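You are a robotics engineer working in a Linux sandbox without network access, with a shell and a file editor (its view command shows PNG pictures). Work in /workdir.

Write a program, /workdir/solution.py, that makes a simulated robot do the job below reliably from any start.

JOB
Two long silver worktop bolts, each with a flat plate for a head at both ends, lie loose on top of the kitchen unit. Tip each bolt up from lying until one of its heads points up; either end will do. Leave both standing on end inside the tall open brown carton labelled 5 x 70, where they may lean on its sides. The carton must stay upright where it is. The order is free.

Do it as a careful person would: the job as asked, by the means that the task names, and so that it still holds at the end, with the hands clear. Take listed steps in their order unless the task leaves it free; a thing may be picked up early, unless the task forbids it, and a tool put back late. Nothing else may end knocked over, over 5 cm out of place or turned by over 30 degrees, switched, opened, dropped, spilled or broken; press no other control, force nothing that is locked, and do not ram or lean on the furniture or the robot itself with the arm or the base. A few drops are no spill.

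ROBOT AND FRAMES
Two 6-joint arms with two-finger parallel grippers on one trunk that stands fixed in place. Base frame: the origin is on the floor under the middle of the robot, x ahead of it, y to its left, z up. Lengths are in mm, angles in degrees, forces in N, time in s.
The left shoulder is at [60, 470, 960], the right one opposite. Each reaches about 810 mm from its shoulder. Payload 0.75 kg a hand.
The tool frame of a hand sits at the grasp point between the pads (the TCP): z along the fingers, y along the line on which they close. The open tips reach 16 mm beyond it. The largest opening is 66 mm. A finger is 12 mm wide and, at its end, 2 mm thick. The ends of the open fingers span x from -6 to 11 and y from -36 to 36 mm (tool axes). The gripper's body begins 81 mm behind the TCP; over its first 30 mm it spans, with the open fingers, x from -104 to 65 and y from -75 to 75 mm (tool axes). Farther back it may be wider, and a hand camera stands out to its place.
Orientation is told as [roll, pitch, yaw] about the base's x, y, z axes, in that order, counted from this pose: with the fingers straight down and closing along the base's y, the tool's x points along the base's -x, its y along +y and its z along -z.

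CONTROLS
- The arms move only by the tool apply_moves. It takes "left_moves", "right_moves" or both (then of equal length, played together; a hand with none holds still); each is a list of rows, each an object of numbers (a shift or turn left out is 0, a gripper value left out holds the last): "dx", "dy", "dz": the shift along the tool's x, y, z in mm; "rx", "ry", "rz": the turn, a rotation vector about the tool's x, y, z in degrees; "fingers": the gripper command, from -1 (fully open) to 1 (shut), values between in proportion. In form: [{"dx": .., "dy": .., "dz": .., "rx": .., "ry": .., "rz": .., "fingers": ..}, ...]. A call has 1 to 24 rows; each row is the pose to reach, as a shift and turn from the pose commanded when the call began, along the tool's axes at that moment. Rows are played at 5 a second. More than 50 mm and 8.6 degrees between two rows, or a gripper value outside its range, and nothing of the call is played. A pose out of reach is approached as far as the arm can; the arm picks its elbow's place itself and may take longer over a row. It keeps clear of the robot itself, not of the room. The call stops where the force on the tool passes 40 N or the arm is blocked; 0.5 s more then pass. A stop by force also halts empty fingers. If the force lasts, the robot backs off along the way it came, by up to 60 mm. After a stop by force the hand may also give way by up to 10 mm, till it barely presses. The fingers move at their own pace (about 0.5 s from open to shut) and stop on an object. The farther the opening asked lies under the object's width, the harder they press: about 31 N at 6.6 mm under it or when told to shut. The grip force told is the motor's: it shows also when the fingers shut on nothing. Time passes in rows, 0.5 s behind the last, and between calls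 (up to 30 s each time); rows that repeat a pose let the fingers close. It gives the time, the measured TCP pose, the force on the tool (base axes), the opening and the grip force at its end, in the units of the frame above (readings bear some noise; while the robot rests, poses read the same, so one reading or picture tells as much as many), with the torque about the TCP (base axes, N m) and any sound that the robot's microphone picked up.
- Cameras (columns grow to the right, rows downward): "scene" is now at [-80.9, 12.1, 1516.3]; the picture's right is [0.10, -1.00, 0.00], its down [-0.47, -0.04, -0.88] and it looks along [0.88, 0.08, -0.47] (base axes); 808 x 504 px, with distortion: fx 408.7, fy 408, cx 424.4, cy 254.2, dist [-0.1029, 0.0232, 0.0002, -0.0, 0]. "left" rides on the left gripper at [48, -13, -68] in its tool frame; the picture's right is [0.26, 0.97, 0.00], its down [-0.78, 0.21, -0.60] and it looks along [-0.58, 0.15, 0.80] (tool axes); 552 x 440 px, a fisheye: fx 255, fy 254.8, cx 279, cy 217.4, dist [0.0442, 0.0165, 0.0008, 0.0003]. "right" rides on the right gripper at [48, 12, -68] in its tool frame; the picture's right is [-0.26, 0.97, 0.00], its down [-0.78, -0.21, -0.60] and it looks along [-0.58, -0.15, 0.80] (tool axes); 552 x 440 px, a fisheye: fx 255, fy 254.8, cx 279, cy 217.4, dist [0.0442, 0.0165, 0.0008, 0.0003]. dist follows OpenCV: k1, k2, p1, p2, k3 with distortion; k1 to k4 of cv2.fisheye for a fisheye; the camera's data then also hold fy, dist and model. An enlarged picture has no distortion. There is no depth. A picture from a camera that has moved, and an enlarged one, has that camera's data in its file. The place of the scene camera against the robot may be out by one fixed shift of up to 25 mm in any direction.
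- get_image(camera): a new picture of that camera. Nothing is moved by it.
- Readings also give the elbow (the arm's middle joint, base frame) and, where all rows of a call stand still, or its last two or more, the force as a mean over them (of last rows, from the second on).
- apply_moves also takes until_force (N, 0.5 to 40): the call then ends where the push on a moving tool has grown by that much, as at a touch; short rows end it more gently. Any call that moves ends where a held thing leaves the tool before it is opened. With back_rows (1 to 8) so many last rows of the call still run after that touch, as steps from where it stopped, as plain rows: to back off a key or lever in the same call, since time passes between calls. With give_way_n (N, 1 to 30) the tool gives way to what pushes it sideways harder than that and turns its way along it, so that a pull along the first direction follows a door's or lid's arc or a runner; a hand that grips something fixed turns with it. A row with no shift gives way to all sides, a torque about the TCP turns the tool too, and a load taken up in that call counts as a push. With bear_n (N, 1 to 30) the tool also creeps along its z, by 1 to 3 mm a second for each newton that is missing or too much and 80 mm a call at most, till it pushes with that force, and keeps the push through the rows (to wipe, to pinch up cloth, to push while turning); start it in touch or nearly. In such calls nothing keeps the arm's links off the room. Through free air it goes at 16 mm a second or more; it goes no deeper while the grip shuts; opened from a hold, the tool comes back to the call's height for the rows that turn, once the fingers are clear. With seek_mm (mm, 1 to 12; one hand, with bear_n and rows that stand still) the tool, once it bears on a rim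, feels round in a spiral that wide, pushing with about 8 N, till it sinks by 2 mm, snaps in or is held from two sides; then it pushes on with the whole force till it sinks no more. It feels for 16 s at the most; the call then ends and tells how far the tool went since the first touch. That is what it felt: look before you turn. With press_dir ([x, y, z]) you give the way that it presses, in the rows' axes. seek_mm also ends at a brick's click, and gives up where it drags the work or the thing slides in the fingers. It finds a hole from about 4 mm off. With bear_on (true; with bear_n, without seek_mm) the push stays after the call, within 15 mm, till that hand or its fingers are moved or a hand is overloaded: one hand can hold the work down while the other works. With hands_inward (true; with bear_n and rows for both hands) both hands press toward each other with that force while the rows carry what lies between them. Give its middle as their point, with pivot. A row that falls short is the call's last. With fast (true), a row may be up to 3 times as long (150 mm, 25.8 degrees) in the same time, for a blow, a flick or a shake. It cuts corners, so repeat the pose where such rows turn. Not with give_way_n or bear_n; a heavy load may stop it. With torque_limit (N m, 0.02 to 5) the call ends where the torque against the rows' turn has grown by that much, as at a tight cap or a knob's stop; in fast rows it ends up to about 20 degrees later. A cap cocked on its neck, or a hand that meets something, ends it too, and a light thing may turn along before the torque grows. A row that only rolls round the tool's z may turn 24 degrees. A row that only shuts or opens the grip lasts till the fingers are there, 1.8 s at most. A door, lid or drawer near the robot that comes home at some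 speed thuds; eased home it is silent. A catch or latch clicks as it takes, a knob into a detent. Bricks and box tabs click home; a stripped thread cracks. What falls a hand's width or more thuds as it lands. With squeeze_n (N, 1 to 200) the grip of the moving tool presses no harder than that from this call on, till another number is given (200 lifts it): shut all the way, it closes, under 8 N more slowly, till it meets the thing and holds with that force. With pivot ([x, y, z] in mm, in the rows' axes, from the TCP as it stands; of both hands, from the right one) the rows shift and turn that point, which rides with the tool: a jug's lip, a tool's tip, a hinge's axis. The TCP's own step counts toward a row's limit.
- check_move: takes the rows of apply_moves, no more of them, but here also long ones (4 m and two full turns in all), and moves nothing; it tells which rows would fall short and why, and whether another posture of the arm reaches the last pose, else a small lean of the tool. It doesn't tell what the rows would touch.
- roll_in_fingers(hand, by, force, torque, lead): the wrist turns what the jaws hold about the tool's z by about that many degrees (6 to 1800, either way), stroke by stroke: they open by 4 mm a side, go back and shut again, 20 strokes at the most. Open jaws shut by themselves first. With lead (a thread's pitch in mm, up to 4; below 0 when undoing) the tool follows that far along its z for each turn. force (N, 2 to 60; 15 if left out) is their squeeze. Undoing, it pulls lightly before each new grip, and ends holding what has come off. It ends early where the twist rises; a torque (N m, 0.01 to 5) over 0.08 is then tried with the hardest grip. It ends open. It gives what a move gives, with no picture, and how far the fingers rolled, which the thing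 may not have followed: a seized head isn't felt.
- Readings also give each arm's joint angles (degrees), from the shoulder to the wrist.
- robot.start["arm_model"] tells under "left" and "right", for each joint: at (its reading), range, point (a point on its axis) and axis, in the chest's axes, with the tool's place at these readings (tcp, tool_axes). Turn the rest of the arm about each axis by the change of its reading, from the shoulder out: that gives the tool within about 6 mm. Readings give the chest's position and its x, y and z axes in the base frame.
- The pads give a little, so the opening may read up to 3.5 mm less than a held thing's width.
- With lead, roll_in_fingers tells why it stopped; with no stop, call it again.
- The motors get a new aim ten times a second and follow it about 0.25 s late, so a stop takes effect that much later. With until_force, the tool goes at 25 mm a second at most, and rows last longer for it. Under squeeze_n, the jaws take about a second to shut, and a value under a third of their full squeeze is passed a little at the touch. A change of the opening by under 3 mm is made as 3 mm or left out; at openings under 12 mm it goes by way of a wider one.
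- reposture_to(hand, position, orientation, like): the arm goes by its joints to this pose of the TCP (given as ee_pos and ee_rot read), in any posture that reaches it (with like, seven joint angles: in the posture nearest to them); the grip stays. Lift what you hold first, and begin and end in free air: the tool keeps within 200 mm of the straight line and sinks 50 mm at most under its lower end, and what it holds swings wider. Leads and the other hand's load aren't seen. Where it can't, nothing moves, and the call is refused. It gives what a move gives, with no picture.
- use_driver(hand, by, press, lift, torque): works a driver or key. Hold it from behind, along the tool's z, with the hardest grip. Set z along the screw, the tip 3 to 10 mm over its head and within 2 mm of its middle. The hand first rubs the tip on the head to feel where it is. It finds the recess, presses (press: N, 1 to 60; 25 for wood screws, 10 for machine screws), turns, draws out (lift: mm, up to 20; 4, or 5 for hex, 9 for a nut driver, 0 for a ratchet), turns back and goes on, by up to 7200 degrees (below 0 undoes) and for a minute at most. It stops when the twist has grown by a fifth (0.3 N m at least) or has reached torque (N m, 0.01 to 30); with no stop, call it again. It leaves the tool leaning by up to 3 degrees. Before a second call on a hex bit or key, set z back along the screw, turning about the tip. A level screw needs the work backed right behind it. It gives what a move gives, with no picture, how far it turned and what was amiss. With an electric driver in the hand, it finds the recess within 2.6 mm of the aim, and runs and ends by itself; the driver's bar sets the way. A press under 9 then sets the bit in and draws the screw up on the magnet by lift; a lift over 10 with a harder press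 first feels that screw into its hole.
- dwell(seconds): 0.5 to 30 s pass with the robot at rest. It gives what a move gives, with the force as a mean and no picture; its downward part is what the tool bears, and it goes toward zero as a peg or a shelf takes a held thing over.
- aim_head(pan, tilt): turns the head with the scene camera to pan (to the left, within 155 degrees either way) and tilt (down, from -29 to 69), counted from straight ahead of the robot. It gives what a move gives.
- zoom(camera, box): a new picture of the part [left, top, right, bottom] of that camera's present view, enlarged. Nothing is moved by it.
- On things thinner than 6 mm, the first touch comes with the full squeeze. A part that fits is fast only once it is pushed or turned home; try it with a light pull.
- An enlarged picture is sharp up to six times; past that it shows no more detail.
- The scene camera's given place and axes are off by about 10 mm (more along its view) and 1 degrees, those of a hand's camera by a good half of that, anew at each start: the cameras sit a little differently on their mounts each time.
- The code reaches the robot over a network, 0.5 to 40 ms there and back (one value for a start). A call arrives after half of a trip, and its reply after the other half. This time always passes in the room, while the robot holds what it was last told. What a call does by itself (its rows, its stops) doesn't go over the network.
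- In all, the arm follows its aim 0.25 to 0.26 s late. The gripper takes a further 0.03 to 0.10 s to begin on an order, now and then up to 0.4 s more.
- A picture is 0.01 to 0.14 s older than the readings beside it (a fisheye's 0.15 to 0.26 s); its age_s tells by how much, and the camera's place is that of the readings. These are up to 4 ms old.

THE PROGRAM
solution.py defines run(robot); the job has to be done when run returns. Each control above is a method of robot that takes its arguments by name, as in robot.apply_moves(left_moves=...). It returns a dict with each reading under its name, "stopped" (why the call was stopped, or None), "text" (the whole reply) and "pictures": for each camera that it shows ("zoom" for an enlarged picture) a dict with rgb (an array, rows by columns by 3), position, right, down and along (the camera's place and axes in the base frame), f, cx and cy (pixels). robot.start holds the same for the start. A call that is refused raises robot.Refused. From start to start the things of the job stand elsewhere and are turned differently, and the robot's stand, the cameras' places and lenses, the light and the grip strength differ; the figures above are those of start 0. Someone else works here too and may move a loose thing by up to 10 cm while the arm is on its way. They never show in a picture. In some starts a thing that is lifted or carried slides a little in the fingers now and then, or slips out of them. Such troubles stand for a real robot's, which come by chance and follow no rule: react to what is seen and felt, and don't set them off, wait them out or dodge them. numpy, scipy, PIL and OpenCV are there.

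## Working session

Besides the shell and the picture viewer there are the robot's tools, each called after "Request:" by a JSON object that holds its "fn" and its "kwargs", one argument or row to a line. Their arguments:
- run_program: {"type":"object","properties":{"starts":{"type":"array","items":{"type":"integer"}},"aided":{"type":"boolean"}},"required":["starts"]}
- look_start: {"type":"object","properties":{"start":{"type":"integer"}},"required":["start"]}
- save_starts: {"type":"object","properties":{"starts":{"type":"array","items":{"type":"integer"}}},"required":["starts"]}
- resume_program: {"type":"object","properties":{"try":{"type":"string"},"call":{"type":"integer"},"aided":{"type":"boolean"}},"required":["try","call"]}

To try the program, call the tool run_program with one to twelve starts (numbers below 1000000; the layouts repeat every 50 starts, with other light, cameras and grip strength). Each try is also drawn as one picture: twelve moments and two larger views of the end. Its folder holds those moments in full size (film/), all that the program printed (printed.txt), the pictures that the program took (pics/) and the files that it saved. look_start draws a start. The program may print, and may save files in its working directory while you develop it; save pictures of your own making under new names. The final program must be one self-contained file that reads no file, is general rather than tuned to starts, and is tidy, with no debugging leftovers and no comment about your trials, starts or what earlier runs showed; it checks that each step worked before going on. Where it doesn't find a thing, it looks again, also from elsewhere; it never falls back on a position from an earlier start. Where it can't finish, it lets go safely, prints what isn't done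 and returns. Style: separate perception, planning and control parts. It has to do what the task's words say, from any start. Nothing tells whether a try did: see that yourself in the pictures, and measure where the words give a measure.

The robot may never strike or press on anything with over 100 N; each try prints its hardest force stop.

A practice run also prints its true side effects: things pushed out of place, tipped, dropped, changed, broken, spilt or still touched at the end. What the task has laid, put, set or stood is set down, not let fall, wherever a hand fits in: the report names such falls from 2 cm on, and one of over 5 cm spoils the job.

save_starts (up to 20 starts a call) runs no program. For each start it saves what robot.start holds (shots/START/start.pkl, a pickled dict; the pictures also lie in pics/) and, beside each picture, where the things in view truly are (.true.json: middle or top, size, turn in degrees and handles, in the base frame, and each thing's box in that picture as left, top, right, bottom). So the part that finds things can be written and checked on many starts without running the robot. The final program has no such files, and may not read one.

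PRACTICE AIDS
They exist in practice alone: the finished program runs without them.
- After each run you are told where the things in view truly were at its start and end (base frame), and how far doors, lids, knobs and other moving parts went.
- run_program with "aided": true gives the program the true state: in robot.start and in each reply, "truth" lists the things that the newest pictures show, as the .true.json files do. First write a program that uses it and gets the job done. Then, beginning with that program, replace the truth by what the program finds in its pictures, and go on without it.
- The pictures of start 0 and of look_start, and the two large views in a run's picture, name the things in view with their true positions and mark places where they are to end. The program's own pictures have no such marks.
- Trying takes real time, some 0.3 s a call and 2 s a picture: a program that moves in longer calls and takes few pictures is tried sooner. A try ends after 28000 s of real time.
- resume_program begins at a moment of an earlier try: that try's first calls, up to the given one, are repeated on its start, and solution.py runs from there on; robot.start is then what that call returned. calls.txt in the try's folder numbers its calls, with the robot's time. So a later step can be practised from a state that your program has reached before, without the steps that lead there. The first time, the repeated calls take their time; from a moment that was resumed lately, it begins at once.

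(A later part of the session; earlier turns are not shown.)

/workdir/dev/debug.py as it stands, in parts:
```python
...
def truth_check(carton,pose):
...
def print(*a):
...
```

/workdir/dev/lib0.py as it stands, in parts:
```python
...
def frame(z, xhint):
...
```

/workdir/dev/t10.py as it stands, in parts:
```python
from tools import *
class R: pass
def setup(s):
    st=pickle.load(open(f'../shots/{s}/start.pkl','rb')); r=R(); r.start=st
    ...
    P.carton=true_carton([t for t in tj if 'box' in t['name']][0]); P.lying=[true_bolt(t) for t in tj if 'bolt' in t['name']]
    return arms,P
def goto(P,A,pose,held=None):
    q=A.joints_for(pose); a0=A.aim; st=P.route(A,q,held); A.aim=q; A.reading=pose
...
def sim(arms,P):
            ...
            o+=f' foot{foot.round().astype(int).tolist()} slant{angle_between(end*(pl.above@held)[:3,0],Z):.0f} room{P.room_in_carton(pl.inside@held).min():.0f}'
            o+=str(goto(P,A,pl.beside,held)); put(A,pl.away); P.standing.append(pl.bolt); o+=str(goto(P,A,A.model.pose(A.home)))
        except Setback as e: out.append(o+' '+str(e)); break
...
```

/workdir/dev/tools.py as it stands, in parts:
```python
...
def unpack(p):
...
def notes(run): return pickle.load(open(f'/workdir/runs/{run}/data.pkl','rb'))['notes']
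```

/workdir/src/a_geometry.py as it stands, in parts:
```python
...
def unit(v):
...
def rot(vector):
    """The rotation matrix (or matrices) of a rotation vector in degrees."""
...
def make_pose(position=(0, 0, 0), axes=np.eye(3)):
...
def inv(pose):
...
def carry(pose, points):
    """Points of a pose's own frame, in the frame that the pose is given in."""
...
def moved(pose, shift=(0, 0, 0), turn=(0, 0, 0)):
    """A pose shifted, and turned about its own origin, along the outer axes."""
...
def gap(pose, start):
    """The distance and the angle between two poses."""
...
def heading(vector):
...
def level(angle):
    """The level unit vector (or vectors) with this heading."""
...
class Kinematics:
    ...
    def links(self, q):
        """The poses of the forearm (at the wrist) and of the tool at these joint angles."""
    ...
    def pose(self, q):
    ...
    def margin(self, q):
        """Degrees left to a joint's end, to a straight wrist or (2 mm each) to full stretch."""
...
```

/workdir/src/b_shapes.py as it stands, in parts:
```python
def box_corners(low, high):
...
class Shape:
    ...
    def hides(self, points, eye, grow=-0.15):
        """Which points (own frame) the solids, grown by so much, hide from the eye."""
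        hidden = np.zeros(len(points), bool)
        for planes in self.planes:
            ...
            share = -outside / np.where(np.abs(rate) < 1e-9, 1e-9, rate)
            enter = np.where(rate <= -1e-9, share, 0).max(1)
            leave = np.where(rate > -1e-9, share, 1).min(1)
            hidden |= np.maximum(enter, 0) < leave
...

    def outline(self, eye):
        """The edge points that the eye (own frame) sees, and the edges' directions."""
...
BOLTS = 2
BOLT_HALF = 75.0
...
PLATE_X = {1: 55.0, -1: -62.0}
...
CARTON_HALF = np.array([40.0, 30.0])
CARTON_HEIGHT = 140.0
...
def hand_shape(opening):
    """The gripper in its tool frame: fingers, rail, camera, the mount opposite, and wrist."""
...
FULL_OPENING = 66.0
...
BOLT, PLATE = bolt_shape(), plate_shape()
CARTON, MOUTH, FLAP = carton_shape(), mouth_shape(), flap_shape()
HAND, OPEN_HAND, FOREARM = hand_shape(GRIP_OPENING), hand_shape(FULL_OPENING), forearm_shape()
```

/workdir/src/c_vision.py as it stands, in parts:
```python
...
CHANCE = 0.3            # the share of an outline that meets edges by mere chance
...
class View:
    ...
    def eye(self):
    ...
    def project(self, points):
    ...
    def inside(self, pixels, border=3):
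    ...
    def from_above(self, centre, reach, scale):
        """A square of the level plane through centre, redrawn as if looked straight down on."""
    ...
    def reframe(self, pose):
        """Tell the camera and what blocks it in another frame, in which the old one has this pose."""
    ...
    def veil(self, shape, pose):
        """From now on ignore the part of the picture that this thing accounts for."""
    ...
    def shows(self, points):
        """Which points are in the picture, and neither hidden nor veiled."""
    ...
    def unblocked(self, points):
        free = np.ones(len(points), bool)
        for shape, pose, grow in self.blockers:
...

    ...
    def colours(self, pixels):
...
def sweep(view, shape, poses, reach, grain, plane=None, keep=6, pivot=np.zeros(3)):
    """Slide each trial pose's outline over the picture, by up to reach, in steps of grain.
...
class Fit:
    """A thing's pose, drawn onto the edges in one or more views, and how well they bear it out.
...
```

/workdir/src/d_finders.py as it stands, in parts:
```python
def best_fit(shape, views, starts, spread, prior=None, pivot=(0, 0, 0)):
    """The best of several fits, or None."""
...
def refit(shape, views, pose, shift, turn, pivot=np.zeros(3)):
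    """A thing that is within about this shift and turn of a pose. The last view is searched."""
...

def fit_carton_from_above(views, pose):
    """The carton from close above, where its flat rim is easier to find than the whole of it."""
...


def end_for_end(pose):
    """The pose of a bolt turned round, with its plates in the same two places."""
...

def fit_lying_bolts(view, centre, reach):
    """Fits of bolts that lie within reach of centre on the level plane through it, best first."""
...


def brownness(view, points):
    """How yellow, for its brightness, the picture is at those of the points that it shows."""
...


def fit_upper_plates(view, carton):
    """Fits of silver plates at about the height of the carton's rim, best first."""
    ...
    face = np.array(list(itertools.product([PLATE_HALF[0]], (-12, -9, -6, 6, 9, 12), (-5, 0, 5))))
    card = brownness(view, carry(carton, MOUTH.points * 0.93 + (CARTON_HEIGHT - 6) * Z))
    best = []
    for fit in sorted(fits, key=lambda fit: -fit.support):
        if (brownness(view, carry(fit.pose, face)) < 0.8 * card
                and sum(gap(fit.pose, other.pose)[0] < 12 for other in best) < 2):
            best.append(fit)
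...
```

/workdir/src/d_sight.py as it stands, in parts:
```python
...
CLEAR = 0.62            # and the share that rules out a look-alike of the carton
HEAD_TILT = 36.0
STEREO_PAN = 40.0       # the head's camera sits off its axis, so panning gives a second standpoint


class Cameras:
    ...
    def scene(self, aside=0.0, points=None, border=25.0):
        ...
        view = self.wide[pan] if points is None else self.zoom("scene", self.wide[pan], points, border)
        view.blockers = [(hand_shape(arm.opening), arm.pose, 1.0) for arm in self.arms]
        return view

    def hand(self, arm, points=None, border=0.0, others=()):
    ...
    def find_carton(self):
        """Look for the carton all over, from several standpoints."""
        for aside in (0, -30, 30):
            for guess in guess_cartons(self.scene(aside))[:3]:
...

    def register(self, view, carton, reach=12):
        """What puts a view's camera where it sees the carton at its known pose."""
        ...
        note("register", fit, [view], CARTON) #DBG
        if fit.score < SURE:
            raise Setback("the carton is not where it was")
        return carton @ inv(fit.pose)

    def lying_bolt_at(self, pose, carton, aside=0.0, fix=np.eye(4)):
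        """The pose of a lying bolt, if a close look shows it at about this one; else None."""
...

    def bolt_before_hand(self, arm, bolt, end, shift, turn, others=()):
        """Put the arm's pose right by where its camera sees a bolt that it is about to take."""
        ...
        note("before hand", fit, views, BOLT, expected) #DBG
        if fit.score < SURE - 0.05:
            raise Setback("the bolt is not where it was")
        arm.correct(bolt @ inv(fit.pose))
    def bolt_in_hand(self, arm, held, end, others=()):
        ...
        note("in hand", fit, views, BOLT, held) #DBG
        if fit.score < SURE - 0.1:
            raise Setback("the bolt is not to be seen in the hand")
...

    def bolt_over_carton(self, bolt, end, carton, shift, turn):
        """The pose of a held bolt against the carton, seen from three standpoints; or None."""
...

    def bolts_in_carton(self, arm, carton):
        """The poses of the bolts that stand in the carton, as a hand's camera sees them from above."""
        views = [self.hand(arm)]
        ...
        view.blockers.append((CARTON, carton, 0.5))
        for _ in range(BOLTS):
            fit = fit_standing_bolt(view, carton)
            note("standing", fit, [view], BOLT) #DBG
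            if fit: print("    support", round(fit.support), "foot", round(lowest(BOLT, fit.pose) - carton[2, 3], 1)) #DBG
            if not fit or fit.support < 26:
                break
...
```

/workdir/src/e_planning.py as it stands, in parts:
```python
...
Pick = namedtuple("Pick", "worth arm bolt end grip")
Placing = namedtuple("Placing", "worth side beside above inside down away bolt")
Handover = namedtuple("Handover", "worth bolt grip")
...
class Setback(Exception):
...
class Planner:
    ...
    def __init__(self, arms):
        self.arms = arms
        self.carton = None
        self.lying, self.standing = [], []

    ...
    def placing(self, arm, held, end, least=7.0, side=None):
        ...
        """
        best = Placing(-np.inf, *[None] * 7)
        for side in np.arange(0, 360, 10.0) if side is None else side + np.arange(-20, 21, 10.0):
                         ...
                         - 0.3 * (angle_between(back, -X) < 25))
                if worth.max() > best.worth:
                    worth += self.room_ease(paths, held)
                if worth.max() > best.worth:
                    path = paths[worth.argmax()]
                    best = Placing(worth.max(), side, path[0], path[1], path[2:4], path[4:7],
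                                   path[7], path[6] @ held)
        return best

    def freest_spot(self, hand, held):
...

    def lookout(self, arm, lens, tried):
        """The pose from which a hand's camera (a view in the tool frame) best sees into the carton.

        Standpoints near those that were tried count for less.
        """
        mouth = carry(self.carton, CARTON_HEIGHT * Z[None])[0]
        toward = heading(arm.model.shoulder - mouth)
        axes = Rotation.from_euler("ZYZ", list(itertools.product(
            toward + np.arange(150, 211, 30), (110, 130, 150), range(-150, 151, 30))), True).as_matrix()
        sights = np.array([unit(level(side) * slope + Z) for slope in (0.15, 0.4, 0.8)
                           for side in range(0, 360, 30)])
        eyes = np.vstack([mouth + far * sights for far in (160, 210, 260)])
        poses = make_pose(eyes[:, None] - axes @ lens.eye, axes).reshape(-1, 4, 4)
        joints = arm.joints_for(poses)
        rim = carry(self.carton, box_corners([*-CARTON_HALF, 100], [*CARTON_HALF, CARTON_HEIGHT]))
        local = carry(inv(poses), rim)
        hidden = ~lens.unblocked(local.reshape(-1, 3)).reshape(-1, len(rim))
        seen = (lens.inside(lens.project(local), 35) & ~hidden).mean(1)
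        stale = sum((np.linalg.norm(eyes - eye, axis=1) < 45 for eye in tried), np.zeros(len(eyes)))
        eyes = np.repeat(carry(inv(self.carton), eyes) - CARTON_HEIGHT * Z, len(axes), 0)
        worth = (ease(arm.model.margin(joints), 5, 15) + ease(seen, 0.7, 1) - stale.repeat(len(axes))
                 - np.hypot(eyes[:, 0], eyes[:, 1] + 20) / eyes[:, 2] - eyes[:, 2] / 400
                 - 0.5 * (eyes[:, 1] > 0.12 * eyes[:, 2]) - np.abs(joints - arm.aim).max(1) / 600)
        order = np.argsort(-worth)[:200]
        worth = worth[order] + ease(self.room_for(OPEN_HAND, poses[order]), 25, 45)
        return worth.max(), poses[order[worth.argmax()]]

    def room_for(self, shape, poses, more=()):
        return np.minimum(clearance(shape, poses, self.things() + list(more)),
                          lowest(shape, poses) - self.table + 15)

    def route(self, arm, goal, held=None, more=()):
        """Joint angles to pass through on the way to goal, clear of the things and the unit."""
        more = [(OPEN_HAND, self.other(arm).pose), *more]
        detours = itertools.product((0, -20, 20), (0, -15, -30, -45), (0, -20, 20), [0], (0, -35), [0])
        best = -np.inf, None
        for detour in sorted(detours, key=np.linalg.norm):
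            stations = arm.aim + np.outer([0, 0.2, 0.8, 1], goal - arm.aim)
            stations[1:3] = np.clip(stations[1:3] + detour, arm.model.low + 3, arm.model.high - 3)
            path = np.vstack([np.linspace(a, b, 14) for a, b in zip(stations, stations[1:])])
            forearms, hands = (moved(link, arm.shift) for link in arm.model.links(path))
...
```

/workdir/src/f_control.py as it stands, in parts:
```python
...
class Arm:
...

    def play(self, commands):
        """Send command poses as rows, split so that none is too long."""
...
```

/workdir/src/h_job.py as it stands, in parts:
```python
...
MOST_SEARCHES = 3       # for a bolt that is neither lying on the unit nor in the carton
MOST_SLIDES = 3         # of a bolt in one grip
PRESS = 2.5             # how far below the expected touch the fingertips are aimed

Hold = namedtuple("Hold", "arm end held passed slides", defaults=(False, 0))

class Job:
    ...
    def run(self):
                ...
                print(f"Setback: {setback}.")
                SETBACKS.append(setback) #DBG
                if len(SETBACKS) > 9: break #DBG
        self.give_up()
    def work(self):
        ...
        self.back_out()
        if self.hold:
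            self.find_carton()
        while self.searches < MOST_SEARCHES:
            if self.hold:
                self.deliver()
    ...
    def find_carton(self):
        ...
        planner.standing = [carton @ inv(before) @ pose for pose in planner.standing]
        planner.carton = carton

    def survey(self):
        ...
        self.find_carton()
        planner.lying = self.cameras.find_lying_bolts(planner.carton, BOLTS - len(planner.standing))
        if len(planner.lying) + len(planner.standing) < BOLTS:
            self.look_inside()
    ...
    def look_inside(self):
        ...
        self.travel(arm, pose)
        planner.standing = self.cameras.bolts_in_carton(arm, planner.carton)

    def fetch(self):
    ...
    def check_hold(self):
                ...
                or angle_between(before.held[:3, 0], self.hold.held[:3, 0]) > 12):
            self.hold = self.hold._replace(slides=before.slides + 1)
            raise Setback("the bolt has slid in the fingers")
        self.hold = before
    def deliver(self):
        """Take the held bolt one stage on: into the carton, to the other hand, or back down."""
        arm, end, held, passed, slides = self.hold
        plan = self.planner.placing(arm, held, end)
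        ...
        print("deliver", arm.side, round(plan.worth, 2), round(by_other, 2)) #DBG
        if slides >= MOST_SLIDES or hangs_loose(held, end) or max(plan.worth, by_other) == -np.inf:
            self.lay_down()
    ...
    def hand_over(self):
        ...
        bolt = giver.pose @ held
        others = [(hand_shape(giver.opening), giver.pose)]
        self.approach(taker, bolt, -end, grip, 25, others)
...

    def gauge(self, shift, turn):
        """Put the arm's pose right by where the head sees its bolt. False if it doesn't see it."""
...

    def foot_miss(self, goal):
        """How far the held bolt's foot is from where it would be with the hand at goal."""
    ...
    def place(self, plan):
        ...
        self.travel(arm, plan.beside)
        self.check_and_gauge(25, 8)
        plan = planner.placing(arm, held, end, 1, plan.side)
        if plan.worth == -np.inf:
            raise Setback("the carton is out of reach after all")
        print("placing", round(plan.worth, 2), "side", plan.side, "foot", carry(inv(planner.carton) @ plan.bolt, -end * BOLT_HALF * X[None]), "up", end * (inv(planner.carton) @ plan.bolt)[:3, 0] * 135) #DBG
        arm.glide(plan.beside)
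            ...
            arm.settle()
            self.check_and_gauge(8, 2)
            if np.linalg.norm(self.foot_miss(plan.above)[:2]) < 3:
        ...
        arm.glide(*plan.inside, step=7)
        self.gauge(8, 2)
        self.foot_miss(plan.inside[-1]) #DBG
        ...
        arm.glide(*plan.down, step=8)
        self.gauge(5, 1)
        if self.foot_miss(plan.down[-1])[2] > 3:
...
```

```bash
cd /workdir
grep -h 'before hand' runs/012_start*/log.txt runs/013_start{7,9,10,11,12,13,14}/log.txt | awk '{print $6,$7}' | sort | head -30 | tr '\n' ';'; echo
grep -h 'in hand' runs/012_start*/log.txt runs/013_start*/log.txt | awk '{print $6,$7}' | sort | head -14 | tr '\n' ';'; echo
cd dev; cat > t19.py <<'E'
from tools import *
for run in sys.argv[1:]:
    N=notes(run)
    for k,x in enumerate(N):
        if x['tag']=='standing' and N[k-1]['tag']=='peek':
            v=unpack(x['views'][0]); C=v.blockers[1][1]; v.blockers=v.blockers[:2]
            v=v if v.size[0]==v.size[1] else v.from_above(C[:3,3]+135*Z,55,4.5); s=''
            nt=sum(1 for t in x['truth'] if 'bolt' in t['name'] and t['centre'][2]>990)
            for n in range(3):
                f=fit_standing_bolt(v,C)
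                if not f: break
                end=1 if f.pose[2,0]>0 else -1
                p=Fit(PLATE,[v],f.pose@make_pose(PLATE_X[end]*X),[1]*6,reaches=(1,))
                s+=f" | sup {f.support:.0f} sc {f.score:.2f} n{f.count} plate {p.support:.0f} {p.score:.2f} n{p.count}"
                if f.support<18: break
                v.veil(BOLT,f.pose)
            print(run,k,nt,s,flush=True)
E
python t19.py 013_start{7,8,9,10,12,13,14} 012_start{0,2,3,4,5,6}
```

```text
0.04 n197;0.07 n209;0.08 n212;0.10 n219;0.15 n159;0.48 n154;0.49 n312;0.53 n156;0.53 n169;0.54 n162;0.54 n276;0.55 n150;0.55 n151;0.55 n152;0.55 n162;0.55 n222;0.56 n149;0.56 n158;0.56 n160;0.56 n161;0.56 n162;0.56 n163;0.56 n164;0.56 n164;0.56 n352;0.57 n151;0.57 n152;0.57 n162;0.57 n166;0.57 n168;
0.57 n184;0.59 n157;0.59 n157;0.59 n158;0.59 n160;0.59 n173;0.59 n184;0.60 n158;0.60 n158;0.61 n158;0.61 n184;0.62 n158;0.62 n158;0.62 n160;
013_start7 29 1  | sup 32 sc 0.71 n62 plate 47 0.73 n93 | sup 7 sc 0.40 n36 plate 14 0.48 n51
013_start7 58 2  | sup 75 sc 0.74 n156 plate 38 0.62 n97 | sup 46 sc 0.72 n92 plate 48 0.79 n81 | sup 0 sc 0.28 n92 plate 17 0.55 n46
013_start8 29 1  | sup 70 sc 0.72 n151 plate 55 0.80 n94 | sup -6 sc 0.18 n62 plate -6 0.16 n51
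013_start9 29 1  | sup 55 sc 0.69 n124 plate 50 0.75 n94 | sup 4 sc 0.33 n26 plate 3 0.31 n11
013_start9 58 2  | sup 70 sc 0.74 n143 plate 49 0.75 n93 | sup 68 sc 0.74 n136 plate 62 0.84 n98 | sup 20 sc 0.54 n61 plate -1 0.08 n6
013_start10 40 1  | sup 50 sc 0.69 n111 plate 41 0.71 n83 | sup 29 sc 0.59 n80 plate 28 0.64 n65 | sup 9 sc 0.42 n41 plate 10 0.44 n41
013_start12 37 1  | sup 69 sc 0.71 n151 plate 39 0.72 n76 | sup 6 sc 0.34 n61 plate 12 0.43 n64
013_start12 77 2  | sup 71 sc 0.71 n158 plate 39 0.72 n77 | sup 50 sc 0.73 n98 plate 50 0.77 n89 | sup 13 sc 0.51 n41 plate 6 0.39 n18
013_start13 40 1  | sup 73 sc 0.75 n145 plate 54 0.82 n88 | sup 13 sc 0.48 n47 plate 23 0.58 n60
013_start13 74 2  | sup 71 sc 0.72 n151 plate 48 0.76 n87 | sup 52 sc 0.74 n102 plate 57 0.84 n90 | sup 17 sc 0.55 n46 plate 18 0.58 n44
013_start14 29 1  | sup 52 sc 0.79 n90 plate 44 0.81 n69 | sup -1 sc 0.22 n42 plate 4 0.32 n43
013_start14 63 2  | sup 80 sc 0.72 n174 plate 44 0.70 n94 | sup 18 sc 0.44 n100 plate 35 0.67 n76 | sup 9 sc 0.38 n55 plate 19 0.49 n73
013_start14 66 2  | sup 69 sc 0.70 n155 plate 31 0.59 n87 | sup 63 sc 0.73 n131 plate 49 0.77 n87 | sup 4 sc 0.31 n92 plate 7 0.34 n97
012_start0 45 1  | sup 56 sc 0.67 n132 plate 49 0.74 n94 | sup 4 sc 0.32 n54 plate 12 0.42 n63
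012_start0 86 2  | sup 36 sc 0.69 n75 plate 28 0.65 n64 | sup 30 sc 0.71 n57 plate 38 0.71 n75
012_start2 34 1  | sup 52 sc 0.71 n110 plate 44 0.68 n97
012_start2 51 1  | sup 52 sc 0.69 n115 plate 53 0.77 n97 | sup -19 sc 0.15 n130 plate -16 0.05 n64
012_start2 78 2  | sup 58 sc 0.65 n148 plate 33 0.59 n92 | sup 16 sc 0.39 n133 plate 14 0.40 n92
012_start3 29 1  | sup 53 sc 0.73 n108 plate 50 0.74 n97 | sup 0 sc 0.25 n38 plate 1 0.26 n51
012_start3 90 2  | sup 60 sc 0.69 n137 plate 47 0.78 n82 | sup 61 sc 0.73 n126 plate 43 0.73 n84 | sup 6 sc 0.33 n103 plate 2 0.29 n49
012_start4 29 1  | sup 48 sc 0.76 n90 plate 56 0.82 n91 | sup -10 sc 0.16 n80 plate -10 0.14 n72
012_start4 41 1  | sup 58 sc 0.78 n105 plate 58 0.81 n97 | sup -9 sc 0.10 n51 plate -11 0.04 n44
012_start4 59 1  | sup 50 sc 0.78 n87 plate 69 0.88 n105
012_start4 91 2  | sup 63 sc 0.76 n121 plate 51 0.82 n81 | sup 41 sc 0.68 n92 plate 34 0.67 n74
012_start5 29 1  | sup 55 sc 0.75 n108 plate 47 0.71 n97 | sup -3 sc 0.25 n103 plate 0 0.26 n58
012_start5 58 2  | sup 62 sc 0.83 n103 plate 62 0.87 n93 | sup 41 sc 0.58 n124 plate 39 0.65 n93 | sup 13 sc 0.49 n44 plate 27 0.61 n68
012_start6 34 1  | sup 47 sc 0.68 n104 plate 42 0.79 n69 | sup 4 sc 0.32 n40 plate 9 0.41 n48
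012_start6 91 2  | sup 57 sc 0.71 n122 plate 60 0.83 n97 | sup 56 sc 0.64 n150 plate 44 0.69 n96 | sup 19 sc 0.50 n70 plate 12 0.45 n49
```

```bash
cd /workdir && grep -n 'FOREARM\|def body' src/*.py && cd dev && cat > t20.py <<'E'
from tools import *
face=np.array(list(itertools.product([0],(-12,-9,-6,6,9,12),(-5,0,5))))
for run in sys.argv[1:]:
    N=notes(run)
    for k,x in enumerate(N):
        if x['tag']=='standing' and N[k-1]['tag']=='peek':
            v=unpack(x['views'][0]); C=v.blockers[1][1]; v.blockers=v.blockers[:2]
            v=v if v.size[0]==v.size[1] else v.from_above(C[:3,3]+135*Z,55,4.5); s=''
            nt=sum(1 for t in x['truth'] if 'bolt' in t['name'] and t['centre'][2]>990)
            rim=carry(C,MOUTH.points*0.93+(CARTON_HEIGHT-6)*Z); rim=rim[v.shows(rim)]; rc=np.median(v.colours(v.project(rim)),0); card=brownness(v,rim)
            for n in range(3):
                f=fit_standing_bolt(v,C)
                if not f or f.support<12: break
                end=1 if f.pose[2,0]>0 else -1
                p=carry(f.pose,face+(PLATE_X[end]+1.5*end)*X); p=p[v.shows(p)]
                c=np.median(v.colours(v.project(p)),0) if len(p) else np.zeros(3)
                s+=f" | {'T' if n<nt else 'F'} sup {f.support:.0f} L {c[0]/rc[0]:.2f} br {brownness(v,p)/card:.2f}"
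                v.veil(BOLT,f.pose)
            print(run,k,s,flush=True)
E
python t20.py 013_start{7,8,9,10,12,13,14} 012_start{0,2,3,4,5,6}
```

```text
src/b_shapes.py:179:HAND, OPEN_HAND, FOREARM = hand_shape(GRIP_OPENING), hand_shape(FULL_OPENING), forearm_shape()
src/e_planning.py:298:                     clearance(FOREARM, forearms, [(CARTON, self.carton)]) - 10,
src/f_control.py:44:    def body(self, pose=None):
src/f_control.py:47:        return [(shape, pose), (FOREARM, moved(self.model.links(self.joints_for(pose))[0], self.shift))]
013_start7 29  | T sup 32 L 5.03 br 0.00
013_start7 58  | T sup 75 L 3.60 br -0.14 | T sup 46 L 4.10 br 0.13
013_start8 29  | T sup 70 L 5.88 br -0.04
013_start9 29  | T sup 55 L 2.17 br -0.24
013_start9 58  | T sup 70 L 3.88 br -0.18 | T sup 68 L 4.22 br 0.22 | F sup 20 L 0.54 br 0.67
013_start10 40  | T sup 50 L 4.79 br 0.01 | F sup 29 L 0.25 br 0.71
013_start12 37  | T sup 69 L 4.20 br 0.34
013_start12 77  | T sup 71 L 3.82 br 0.35 | T sup 50 L 4.56 br 0.01 | F sup 13 L 0.16 br 0.60
013_start13 40  | T sup 73 L 4.57 br -0.11 | F sup 13 L 0.20 br 0.60
013_start13 74  | T sup 71 L 5.48 br -0.08 | T sup 52 L 5.93 br 0.15 | F sup 17 L 0.59 br 0.73
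013_start14 29  | T sup 52 L 4.90 br 0.18
013_start14 63  | T sup 80 L 5.60 br 0.06 | T sup 18 L 5.26 br 0.28
013_start14 66  | T sup 69 L 2.54 br 0.33 | T sup 63 L 3.31 br 0.35
012_start0 45  | T sup 56 L 5.92 br 0.32
012_start0 86  | T sup 36 L 1.48 br 0.22 | T sup 30 L 2.09 br 0.27
012_start2 34  | T sup 52 L 3.53 br -0.00
012_start2 51  | T sup 52 L 2.87 br 0.20
012_start2 78  | T sup 58 L 4.29 br 0.21 | T sup 16 L 1.49 br 0.72 | F sup 29 L 4.38 br 0.11
012_start3 29  | T sup 53 L 3.83 br 0.38
012_start3 90  | T sup 60 L 4.42 br -0.27 | T sup 61 L 6.22 br -0.51
012_start4 29  | T sup 48 L 3.11 br -0.05
012_start4 41  | T sup 58 L 4.03 br -0.40
012_start4 59  | T sup 50 L 3.58 br -0.00
012_start4 91  | T sup 63 L 2.27 br -0.23 | T sup 41 L 1.91 br 0.04
012_start5 29  | T sup 55 L 3.69 br 0.00
012_start5 58  | T sup 62 L 4.04 br -0.23 | T sup 41 L 4.48 br 0.03 | F sup 13 L 0.15 br 0.55
012_start6 34  | T sup 47 L 4.17 br 0.23
012_start6 91  | T sup 57 L 3.31 br 0.66 | T sup 56 L 1.58 br 0.83 | F sup 19 L 0.25 br 1.30
```

```bash
cd /workdir && cat > dev/ed.py <<'E'
def sub(f,a,b):
    f='/workdir/src/'+f; s=open(f).read(); assert s.count(a)==1,(f,s.count(a),a); open(f,'w').write(s.replace(a,b))
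def between(f,a,b,new):
    """replace from the start of a up to (not including) b"""
    f='/workdir/src/'+f; s=open(f).read(); assert s.count(a)==1,(f,s.count(a),a); i=s.index(a); j=len(s) if b is None else s.index(b,i+len(a)); open(f,'w').write(s[:i]+new+s[j:])
E
cd dev && python - <<'E'
from ed import *
# --- standing plates: must be lighter than the wall
between('d_finders.py','def brownness(','def fit_upper_plates','''def tint(view, points):
    """How light, and how yellow for that, the picture is at those of the points that it shows."""
    points = points[view.shows(points)]
    if len(points) < 4:
        return np.nan, np.nan
    light, _, yellow = view.colours(view.project(points)).T
    return np.median(light), np.median(yellow / (light + 16))


''')
sub('d_finders.py','''    card = brownness(view, carry(carton, MOUTH.points * 0.93 + (CARTON_HEIGHT - 6) * Z))
''','''    wall = tint(view, carry(carton, MOUTH.points * 0.93 + (CARTON_HEIGHT - 6) * Z))
''')
sub('d_finders.py','''        if (brownness(view, carry(fit.pose, face)) < 0.8 * card
''','''        light, yellow = tint(view, carry(fit.pose, face))
        if (light > 1.1 * wall[0] and yellow < 0.9 * wall[1]
''')
# --- hides for any number of axes
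sub('b_shapes.py','hidden = np.zeros(len(points), bool)','hidden = np.zeros(points.shape[:-1], bool)')
sub('b_shapes.py','share, 0).max(1)','share, 0).max(-1)')
sub('b_shapes.py','share, 1).min(1)','share, 1).min(-1)')
# --- planner
sub('e_planning.py','"worth side beside above inside down away bolt"','"worth sight side beside above inside down away bolt"')
sub('e_planning.py','[None] * 7)','[None] * 8)')
sub('e_planning.py','''        self.carton = None
        self.lying''','''        self.carton, self.head_eyes = None, None
        self.lying''')
sub('e_planning.py','''                if worth.max() > best.worth:
                    worth += self.room_ease(paths, held)
                if worth.max() > best.worth:
                    path = paths[worth.argmax()]
                    best = Placing(worth.max(), side, path[0], path[1], path[2:4], path[4:7],
                                   path[7], path[6] @ held)
        return best
''','''                if worth.max() <= best.worth:
                    continue
                sight = np.median(self.sight(arm, paths[:, :2], held, self.head_eyes), -1).min(1)
                worth += self.room_ease(paths, held) - np.maximum(0.7 - sight, 0)
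                if worth.max() > best.worth:
                    path = paths[worth.argmax()]
                    best = Placing(worth.max(), sight[worth.argmax()], side, path[0], path[1],
                                   path[2:4], path[4:7], path[7], path[6] @ held)
        return best

    def sight(self, arm, hands, held, eyes):
        """For each pose of a hand and each eye: the share of the held bolt that the eye sees."""
        rod = carry(hands @ held, np.outer(np.linspace(-0.93, 0.93, 15), BOLT_HALF * X))
        rod, eyes = np.broadcast_arrays(rod[..., None, :, :], eyes[:, None])
        hidden = np.zeros(rod.shape[:-1], bool)
        for shape, pose in arm.body(hands) + [(CARTON, self.carton)]:
            back = inv(pose)[..., None, :, :]
            hidden |= shape.hides(carry(back, rod), carry(back, eyes), 3)
        return 1 - hidden.mean(-1)
''')
between('e_planning.py','    def lookout(','    def room_for(','''    def lookout(self, arm, lens, tried):
        """The pose from which a hand's camera best sees into the carton, and what it is worth.

        Standpoints near those that were tried count for less.
        """
        spots = np.array([far * unit(level(side) * slope + Z) for far in (160, 210, 260)
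                          for slope in (0.15, 0.4, 0.8) for side in range(0, 360, 30)])
        eyes = carry(self.carton, spots + CARTON_HEIGHT * Z)
        x, y, z = spots.T
        worth = (-np.hypot(x, y + 20) / z - z / 400 - 0.5 * (y > 0.12 * z)
                 - sum(np.linalg.norm(eyes - eye, axis=1) < 45 for eye in tried))
        rim = box_corners([*-CARTON_HALF, 100], [*CARTON_HALF, CARTON_HEIGHT])
        return self.camera_pose(arm, lens, eyes, worth, carry(self.carton, rim))

    def watch_post(self, arm, lens, held, plan):
        """The pose from which a hand's camera best sees the other hand put its bolt in."""
        placer, hands = self.other(arm), np.array([plan.beside, plan.above, *plan.down, plan.away])
        spots = np.array([far * level(side) + rise * Z for far in (240, 320, 400, 480)
                          for rise in (190, 260, 330) for side in range(0, 360, 15)])
        eyes = self.carton[:3, 3] + spots
        worth = (ease(self.sight(placer, hands[:2], held, eyes).min(0), 0.45, 0.85)
                 - np.linalg.norm(spots, axis=1) / 600)
        scene = np.vstack([carry(self.carton, MOUTH.corners), *carry(hands[:2] @ held, BOLT.corners[:16:4])])
        bodies = [part for hand in hands[[0, 1, -2, -1]] for part in placer.body(hand)]
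        return self.camera_pose(arm, lens, eyes, worth, scene, bodies)

    def camera_pose(self, arm, lens, eyes, worths, target, bodies=()):
        """The best pose of a hand that has its camera at one of these eyes, with target in view.

        The lens is the camera's view in the tool frame. Bodies are given a wide berth.
        """
        toward = heading(self.carton[:3, 3] - arm.model.shoulder)
        angles = itertools.product(toward + np.arange(-30, 31, 30), (110, 130, 150), range(-150, 151, 30))
        axes = Rotation.from_euler("ZYZ", list(angles), degrees=True).as_matrix()
        poses = make_pose(eyes[:, None] - axes @ lens.eye, axes).reshape(-1, 4, 4)
        joints = arm.joints_for(poses)
        worth = (worths.repeat(len(axes)) + ease(arm.model.margin(joints), 5, 15)
                 - np.abs(joints - arm.aim).max(1) / 600)
        poses, worth = poses[np.argsort(-worth)[:6000]], -np.sort(-worth)[:6000]
        local = carry(inv(poses), target)
        seen = lens.inside(lens.project(local), 35) & lens.unblocked(local)
        worth += ease(seen.mean(1), 0.7, 1)
        poses, worth = poses[np.argsort(-worth)[:400]], -np.sort(-worth)[:400]
        worth += (ease(self.room_for(OPEN_HAND, poses), 25, 45)
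                  + ease(clearance(OPEN_HAND, poses, bodies), 50, 90))
        return worth.max(), poses[worth.argmax()]

''')
sub('c_vision.py','free = np.ones(len(points), bool)','free = np.ones(points.shape[:-1], bool)')
sub('e_planning.py','more = [(OPEN_HAND, self.other(arm).pose), *more]','more = [*self.other(arm).body(), *more]')
between('f_control.py','    def body(','    def play(','''    def body(self, poses=None):
        """The hand and the forearm (pairs of shape and pose): now, or with the hand at poses."""
        hand, poses = (hand_shape(self.opening), self.pose) if poses is None else (HAND, poses)
        forearms = self.model.links(self.joints_for(poses))[0]
        return [(hand, poses), (FOREARM, moved(forearms, self.shift))]

''')
# --- cameras
sub('d_sight.py','''STEREO_PAN = 40.0       # the head's camera sits off its axis, so panning gives a second standpoint
''','''HEAD_RADIUS = 119.0     # the head's camera sits so far off its axis, so panning shifts it
STANDPOINTS = (0, -40, 40)      # pans, counted from the carton
''')
sub('d_sight.py','''        view.blockers = [(hand_shape(arm.opening), arm.pose, 1.0) for arm in self.arms]
        return view
''','''        view.blockers = [(shape, pose, 1.0) for arm in self.arms for shape, pose in arm.body()]
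        return view

    @property
    def head_eyes(self):
        """Where the scene camera is at each of its standpoints."""
        swings = level(self.pan + np.array(STANDPOINTS)) - level(self.pan)
        return self.wide[self.pan].eye + HEAD_RADIUS * swings
''')
sub('d_sight.py','for aside in (0, -30, 30):','for aside in STANDPOINTS:')
between('d_sight.py','    def register(','    def bolt_before_hand(','''    def scene_by_carton(self, aside, carton, points, border):
        """A part of the scene camera's view, put right by the carton; None if that doesn't show."""
        view = self.scene(aside, np.vstack([points, carry(carton, CARTON.corners)]), border)
        return view if line_up(view, carton) else None

    def lying_bolt_at(self, pose, carton, aside=0.0, fix=np.eye(4)):
        """The pose of a lying bolt, if a close look shows it at about this one; else None."""
        view = self.scene(aside, carry(inv(fix) @ pose, BOLT.corners))
        view.pose = fix @ view.pose
        view.blockers.append((CARTON, carton, 2.0))
        fit = refit_lying_bolt(view, pose)
        note("lying", fit, [view], BOLT) #DBG
        if fit.support < LYING_SUPPORT:
            return None
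        roll = 90 * round(np.degrees(np.arctan2(fit.pose[2, 1], fit.pose[2, 2])) / 90)
        return make_pose(fit.pose[:3, 3], rot(heading(fit.pose[:3, 0]) * Z) @ rot(roll * X))

    def find_lying_bolts(self, carton, known, wanted):
        """Look where bolts were known to lie; for those still wanted, search the unit's top."""
        found = [self.lying_bolt_at(pose, carton) for pose in known]
        found = [pose for pose in found if pose is not None]
        for aside in STANDPOINTS:
            if len(found) >= wanted:
                break
            fix = np.eye(4)
            if aside:
                fix = camera_fix(self.scene(aside, carry(carton, CARTON.corners)), carton)
            for along in () if fix is None else (200, -200, 0, 440, -440):
                if len(found) < wanted:
                    found += self.search(carton[:3, 3] + along * Y, found, carton, aside, fix)
        return found

    def search(self, centre, found, carton, aside, fix):
        """A list of the one bolt, or none, that lies round centre and has not been found yet."""
        view = self.scene(aside, centre + box_corners([-150, -200, 0], [150, 200, 0]), 10)
        view.pose = fix @ view.pose
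        view.blockers.append((CARTON, carton, 2.0))
        looked = list(found)
        for fit in fit_lying_bolts(view, centre, 140)[:4]:
            if fit.score > CHANCE + 0.05 and all(gap(fit.pose, pose)[0] > 18 for pose in looked):
                looked.append(fit.pose)
                pose = self.lying_bolt_at(fit.pose, carton, aside, fix)
                if pose is not None and all(gap(pose, other)[0] > 12 for other in found):
                    return [pose]
        return []

''')
between('d_sight.py','    def scene_by_carton(','    def lying_bolt_at(','')
sub('d_sight.py','if fit.score < SURE - 0.05:\n            raise Setback("the bolt is not where it was")','if fit.score < SURE:\n            raise Setback("the bolt is not where it was")')
sub('d_sight.py','if fit.score < SURE - 0.1:','if fit.score < SURE:')
between('d_sight.py','    def bolt_over_carton(','    def bolts_in_carton(','''    def carton_before_hand(self, arm, carton, others):
        """Put the arm's pose right by where its camera sees the carton, from the side."""
        views = [self.hand(arm, others=others)]
        expected = inv(arm.pose) @ carton
        views.append(self.hand(arm, carry(expected, CARTON.corners), 60, others))
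        fit = refit(CARTON, views, expected, 59, 5, 100 * Z)
        fit = refit(CARTON, views, fit.pose, 12, 5, 100 * Z)
        note("carton before hand", fit, views, CARTON, expected) #DBG
        if fit.score < SURE:
            raise Setback("the carton is not to be seen from the other hand")
        arm.correct(carton @ inv(fit.pose))

    def bolt_over_carton(self, arm, held, end, carton, shift, turn, watcher=None):
        """The pose of a held bolt against the carton, or None if it doesn't show.

        It is seen from the head's standpoints and by the watching hand, if there is one.
        """
        bolt = arm.pose @ held
        points = np.vstack([carry(bolt, BOLT.corners), carry(carton, CARTON.corners)])
        looks = [self.scene(aside, points, 12 + shift) for aside in STANDPOINTS[::-1]]
        if watcher:
            looks.append(self.hand(watcher, carry(inv(watcher.pose), points), 12 + shift, arm.body()))
            looks[-1].reframe(watcher.pose)
        views = []
        for view in looks:
            fix = camera_fix(view, carton)
            if fix is not None:
                view.pose = fix @ view.pose
                view.blockers.append((CARTON, carton, 1.0))
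                views.append(view)
        if not views:
            raise Setback("the carton is not to be seen where it was")
        views.sort(key=lambda view: view.shows(view.outline(BOLT, bolt)[0]).sum())
        fit = refit(BOLT, views, bolt, shift, turn, PLATE_X[end] * X)
        note("stereo", fit, views, BOLT, bolt) #DBG
        return fit.pose if fit.score > SURE and fit.count > 60 else None

''')
sub('d_sight.py','''    def bolts_in_carton(self, arm, carton):
        """The poses of the bolts that stand in the carton, as a hand's camera sees them from above."""''','''    def bolts_in_carton(self, arm, carton, most):
        """The poses of the bolts that stand in the carton, as a hand's camera sees from above."""''')
sub('d_sight.py','for _ in range(BOLTS):\n            fit = fit_standing','for _ in range(most):\n            fit = fit_standing')
sub('d_sight.py','fit.support < 26','fit.support < STANDING_SUPPORT')
sub('d_sight.py','''HEAD_TILT = 36.0''','''LYING_SUPPORT = 42      # edge points beyond chance: more than print on a label gives
STANDING_SUPPORT = 24
HEAD_TILT = 36.0''')
sub('d_finders.py','''def fit_lying_bolts(view''','''def refit_lying_bolt(view, pose):
    """A bolt that lies within a few millimetres of this pose, either way round."""
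    starts = [pose, end_for_end(pose)]
    for seed in starts[:2]:
        starts += sweep(view, BOLT, moved(seed, turn=np.outer([-2, 0, 2], Z)), 6, 0.6, Z, 2)
    return best_fit(BOLT, [view], starts, [8, 8, 2, 1, 1, 4])


def fit_lying_bolts(view''')
sub('d_finders.py','''def fit_carton_from_above(''','''def camera_fix(view, carton):
    """What puts a view's camera where it sees the carton at its known pose; None if it doesn't."""
    fit = refit(CARTON, [view], carton, 12, 2.5, 100 * Z)
    note("register", fit, [view], CARTON) #DBG
    return carton @ inv(fit.pose) if fit.score > 0.55 and fit.count > 50 else None


def fit_carton_from_above(''')
# --- job
sub('h_job.py','''MOST_SLIDES = 3         # of a bolt in one grip
''','''MOST_TROUBLES = 4       # with one grip, after which the bolt is laid down and taken afresh
GOOD_SIGHT = 0.4        # the share of a held bolt that the head must see to guide it alone
''')
sub('h_job.py','"arm end held passed slides"','"arm end held passed troubles"')
sub('h_job.py','''                SETBACKS.append(setback) #DBG
''','''                if self.hold:
                    self.hold = self.hold._replace(troubles=self.hold.troubles + 1)
                SETBACKS.append(setback) #DBG
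''')
sub('h_job.py','''            self.hold = self.hold._replace(slides=before.slides + 1)
''','')
sub('h_job.py','passed, slides = self.hold','passed, troubles = self.hold')
sub('h_job.py','if slides >= MOST_SLIDES or','if troubles >= MOST_TROUBLES or')
sub('h_job.py','''        planner.carton = carton
''','''        planner.carton, planner.head_eyes = carton, self.cameras.head_eyes
''')
sub('h_job.py','''        planner.lying = self.cameras.find_lying_bolts(planner.carton, BOLTS - len(planner.standing))
''','''        planner.lying = self.cameras.find_lying_bolts(planner.carton, planner.lying,
                                                      BOLTS - len(planner.standing))
''')
sub('h_job.py','''        planner.standing = self.cameras.bolts_in_carton(arm, planner.carton)
''','''        unaccounted = BOLTS - len(planner.lying) - bool(self.hold)
        planner.standing = self.cameras.bolts_in_carton(arm, planner.carton, unaccounted)
''')
sub('h_job.py','others = [(hand_shape(giver.opening), giver.pose)]','others = giver.body()')
between('h_job.py','    def gauge(','    def foot_miss(','''    def post_watcher(self, plan):
        """Bring the free hand to where its camera sees the placing. None if it can't get there."""
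        arm, planner = self.hold.arm, self.planner
        watcher = planner.other(arm)
        worth, pose = planner.watch_post(watcher, self.cameras.lenses[watcher], self.hold.held, plan)
        print("watch post", round(worth, 2), pose[:3, 3]) #DBG
        if worth == -np.inf:
            return None
        watcher.open_on_the_way(FULL_OPENING)
        self.travel(watcher, pose, [(BOLT, arm.pose @ self.hold.held)])
        self.cameras.carton_before_hand(watcher, planner.carton, arm.body())
        return watcher

    def gauge(self, watcher, shift, turn):
        """Put the arm's pose right by where its bolt is seen. False if it isn't seen."""
        arm, end, held = self.hold[:3]
        carton = self.planner.carton
        seen = self.cameras.bolt_over_carton(arm, held, end, carton, shift, turn, watcher)
        if seen is not None:
            arm.correct(seen @ inv(held))
            truth_check(self.planner.carton, seen) #DBG
        return seen is not None

    def check_and_gauge(self, watcher, shift, turn):
        self.check_hold()
        if not self.gauge(watcher, shift, turn):
            raise Setback("the held bolt is not to be seen over the carton")

''')
sub('h_job.py','''        self.check_and_gauge(25, 8)
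''','''        hard_to_see = plan.sight < GOOD_SIGHT or self.hold.troubles > 1
        watcher = self.post_watcher(plan) if hard_to_see else None
        self.check_and_gauge(watcher, 25, 8)
''')
sub('h_job.py','self.check_and_gauge(8, 2)','self.check_and_gauge(watcher, 8, 2)')
sub('h_job.py','self.gauge(8, 2)','self.gauge(watcher, 8, 2)')
sub('h_job.py','self.gauge(5, 1)','self.gauge(watcher, 5, 1)')
sub('h_job.py','round(plan.worth, 2), "side"','round(plan.worth, 2), "sight", round(plan.sight, 2), "side"')
E
sed -i 's/^LOG=\[\]$/LOG=[]\ndef note(*a): pass/' tools.py
python - <<'E'
s=open('t10.py').read()
s=s.replace("    return arms,P\n","    pan=heading(P.carton[:3,3]-[-87,0,0]); P.head_eyes=np.array([-206.,0,1499])+119*level(pan+np.array([0,-40,40])); P.lenses=Cameras(r,arms).lenses\n    return arms,P\n")
s=s.replace("o+=str(goto(P,A,pl.beside,held)); put","""o+=str(goto(P,A,pl.beside,held))+f' side{pl.side:.0f} sight{pl.sight:.2f}'
            if pl.sight<.4 or ALL:
                B=P.other(A); t0=time.time(); w,pose=P.watch_post(B,P.lenses[B],held,pl); o+=f' WATCH {w:.2f} {(pose[:3,3]-P.carton[:3,3]).round()} ({time.time()-t0:.1f}s)'
                if w>-np.inf: o+=str(goto(P,B,pose)); goto(P,B,B.model.pose(B.home))
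            put""").replace("class R: pass","class R: pass\nimport os; ALL=os.environ.get('ALL')")
open('t10.py','w').write(s)
E
(timeout 550 python t10.py $(seq 0 14) > ../dbg/a.txt 2>&1 &  timeout 550 python t10.py $(seq 15 29) > ../dbg/b.txt 2>&1; wait); cat ../dbg/a.txt ../dbg/b.txt | cut -c1-230
```

```text
0 [490.  13.] 133
Traceback (most recent call last):
  File "/workdir/dev/t10.py", line 44, in <module>
    for o in sim(arms,P): print('    ',o,flush=True)
             ~~~^^^^^^^^
  File "/workdir/dev/t10.py", line 18, in sim
    t0=time.time(); k=P.next_pick([]); t1=time.time()
                      ~~~~~~~~~~~^^^^
  File "/workdir/src/e_planning.py", line 133, in next_pick
    onward[key] = self.onward_worth(arm, inv(stub_grip(end, key[2])), end)
                  ~~~~~~~~~~~~~~~~~^^^^^^^^^^^^^^^^^^^^^^^^^^^^^^^^^^^^^^^
  File "/workdir/src/e_planning.py", line 140, in onward_worth
    return max(self.placing(arm, held, end).worth, self.worth_by_other(arm, end), -9)
               ~~~~~~~~~~~~^^^^^^^^^^^^^^^^
  File "/workdir/src/e_planning.py", line 176, in placing
    sight = np.median(self.sight(arm, paths[:, :2], held, self.head_eyes), -1).min(1)
                      ~~~~~~~~~~^^^^^^^^^^^^^^^^^^^^^^^^^^^^^^^^^^^^^^^^^
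  File "/workdir/src/e_planning.py", line 189, in sight
    for shape, pose in arm.body(hands) + [(CARTON, self.carton)]:
                       ~~~~~~~~^^^^^^^
  File "/workdir/src/f_control.py", line 47, in body
    forearms = self.model.links(self.joints_for(poses))[0]
               ~~~~~~~~~~~~~~~~^^^^^^^^^^^^^^^^^^^^^^^^
  File "/workdir/src/a_geometry.py", line 132, in links
    waist = rot(q[..., 0:1] * Z)
  File "/workdir/src/a_geometry.py", line 31, in rot
    return Rotation.from_rotvec(vector, degrees=True).as_matrix()
           ~~~~~~~~~~~~~~~~~~~~^^^^^^^^^^^^^^^^^^^^^^
  File "scipy/spatial/transform/_rotation.pyx", line 1280, in scipy.spatial.transform._rotation.Rotation.from_rotvec
ValueError: Expected `rot_vec` to have shape (3,) or (N, 3), got (4, 2, 3)
15 [370.  13.] -61
Traceback (most recent call last):
  File "/workdir/dev/t10.py", line 44, in <module>
    for o in sim(arms,P): print('    ',o,flush=True)
             ~~~^^^^^^^^
  File "/workdir/dev/t10.py", line 18, in sim
    t0=time.time(); k=P.next_pick([]); t1=time.time()
                      ~~~~~~~~~~~^^^^
  File "/workdir/src/e_planning.py", line 133, in next_pick
    onward[key] = self.onward_worth(arm, inv(stub_grip(end, key[2])), end)
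                  ~~~~~~~~~~~~~~~~~^^^^^^^^^^^^^^^^^^^^^^^^^^^^^^^^^^^^^^^
  File "/workdir/src/e_planning.py", line 140, in onward_worth
    return max(self.placing(arm, held, end).worth, self.worth_by_other(arm, end), -9)
               ~~~~~~~~~~~~^^^^^^^^^^^^^^^^
  File "/workdir/src/e_planning.py", line 176, in placing
    sight = np.median(self.sight(arm, paths[:, :2], held, self.head_eyes), -1).min(1)
                      ~~~~~~~~~~^^^^^^^^^^^^^^^^^^^^^^^^^^^^^^^^^^^^^^^^^
  File "/workdir/src/e_planning.py", line 189, in sight
    for shape, pose in arm.body(hands) + [(CARTON, self.carton)]:
                       ~~~~~~~~^^^^^^^
  File "/workdir/src/f_control.py", line 47, in body
    forearms = self.model.links(self.joints_for(poses))[0]
               ~~~~~~~~~~~~~~~~^^^^^^^^^^^^^^^^^^^^^^^^
  File "/workdir/src/a_geometry.py", line 132, in links
    waist = rot(q[..., 0:1] * Z)
  File "/workdir/src/a_geometry.py", line 31, in rot
    return Rotation.from_rotvec(vector, degrees=True).as_matrix()
           ~~~~~~~~~~~~~~~~~~~~^^^^^^^^^^^^^^^^^^^^^^
  File "scipy/spatial/transform/_rotation.pyx", line 1280, in scipy.spatial.transform._rotation.Rotation.from_rotvec
ValueError: Expected `rot_vec` to have shape (3,) or (N, 3), got (4, 2, 3)
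```

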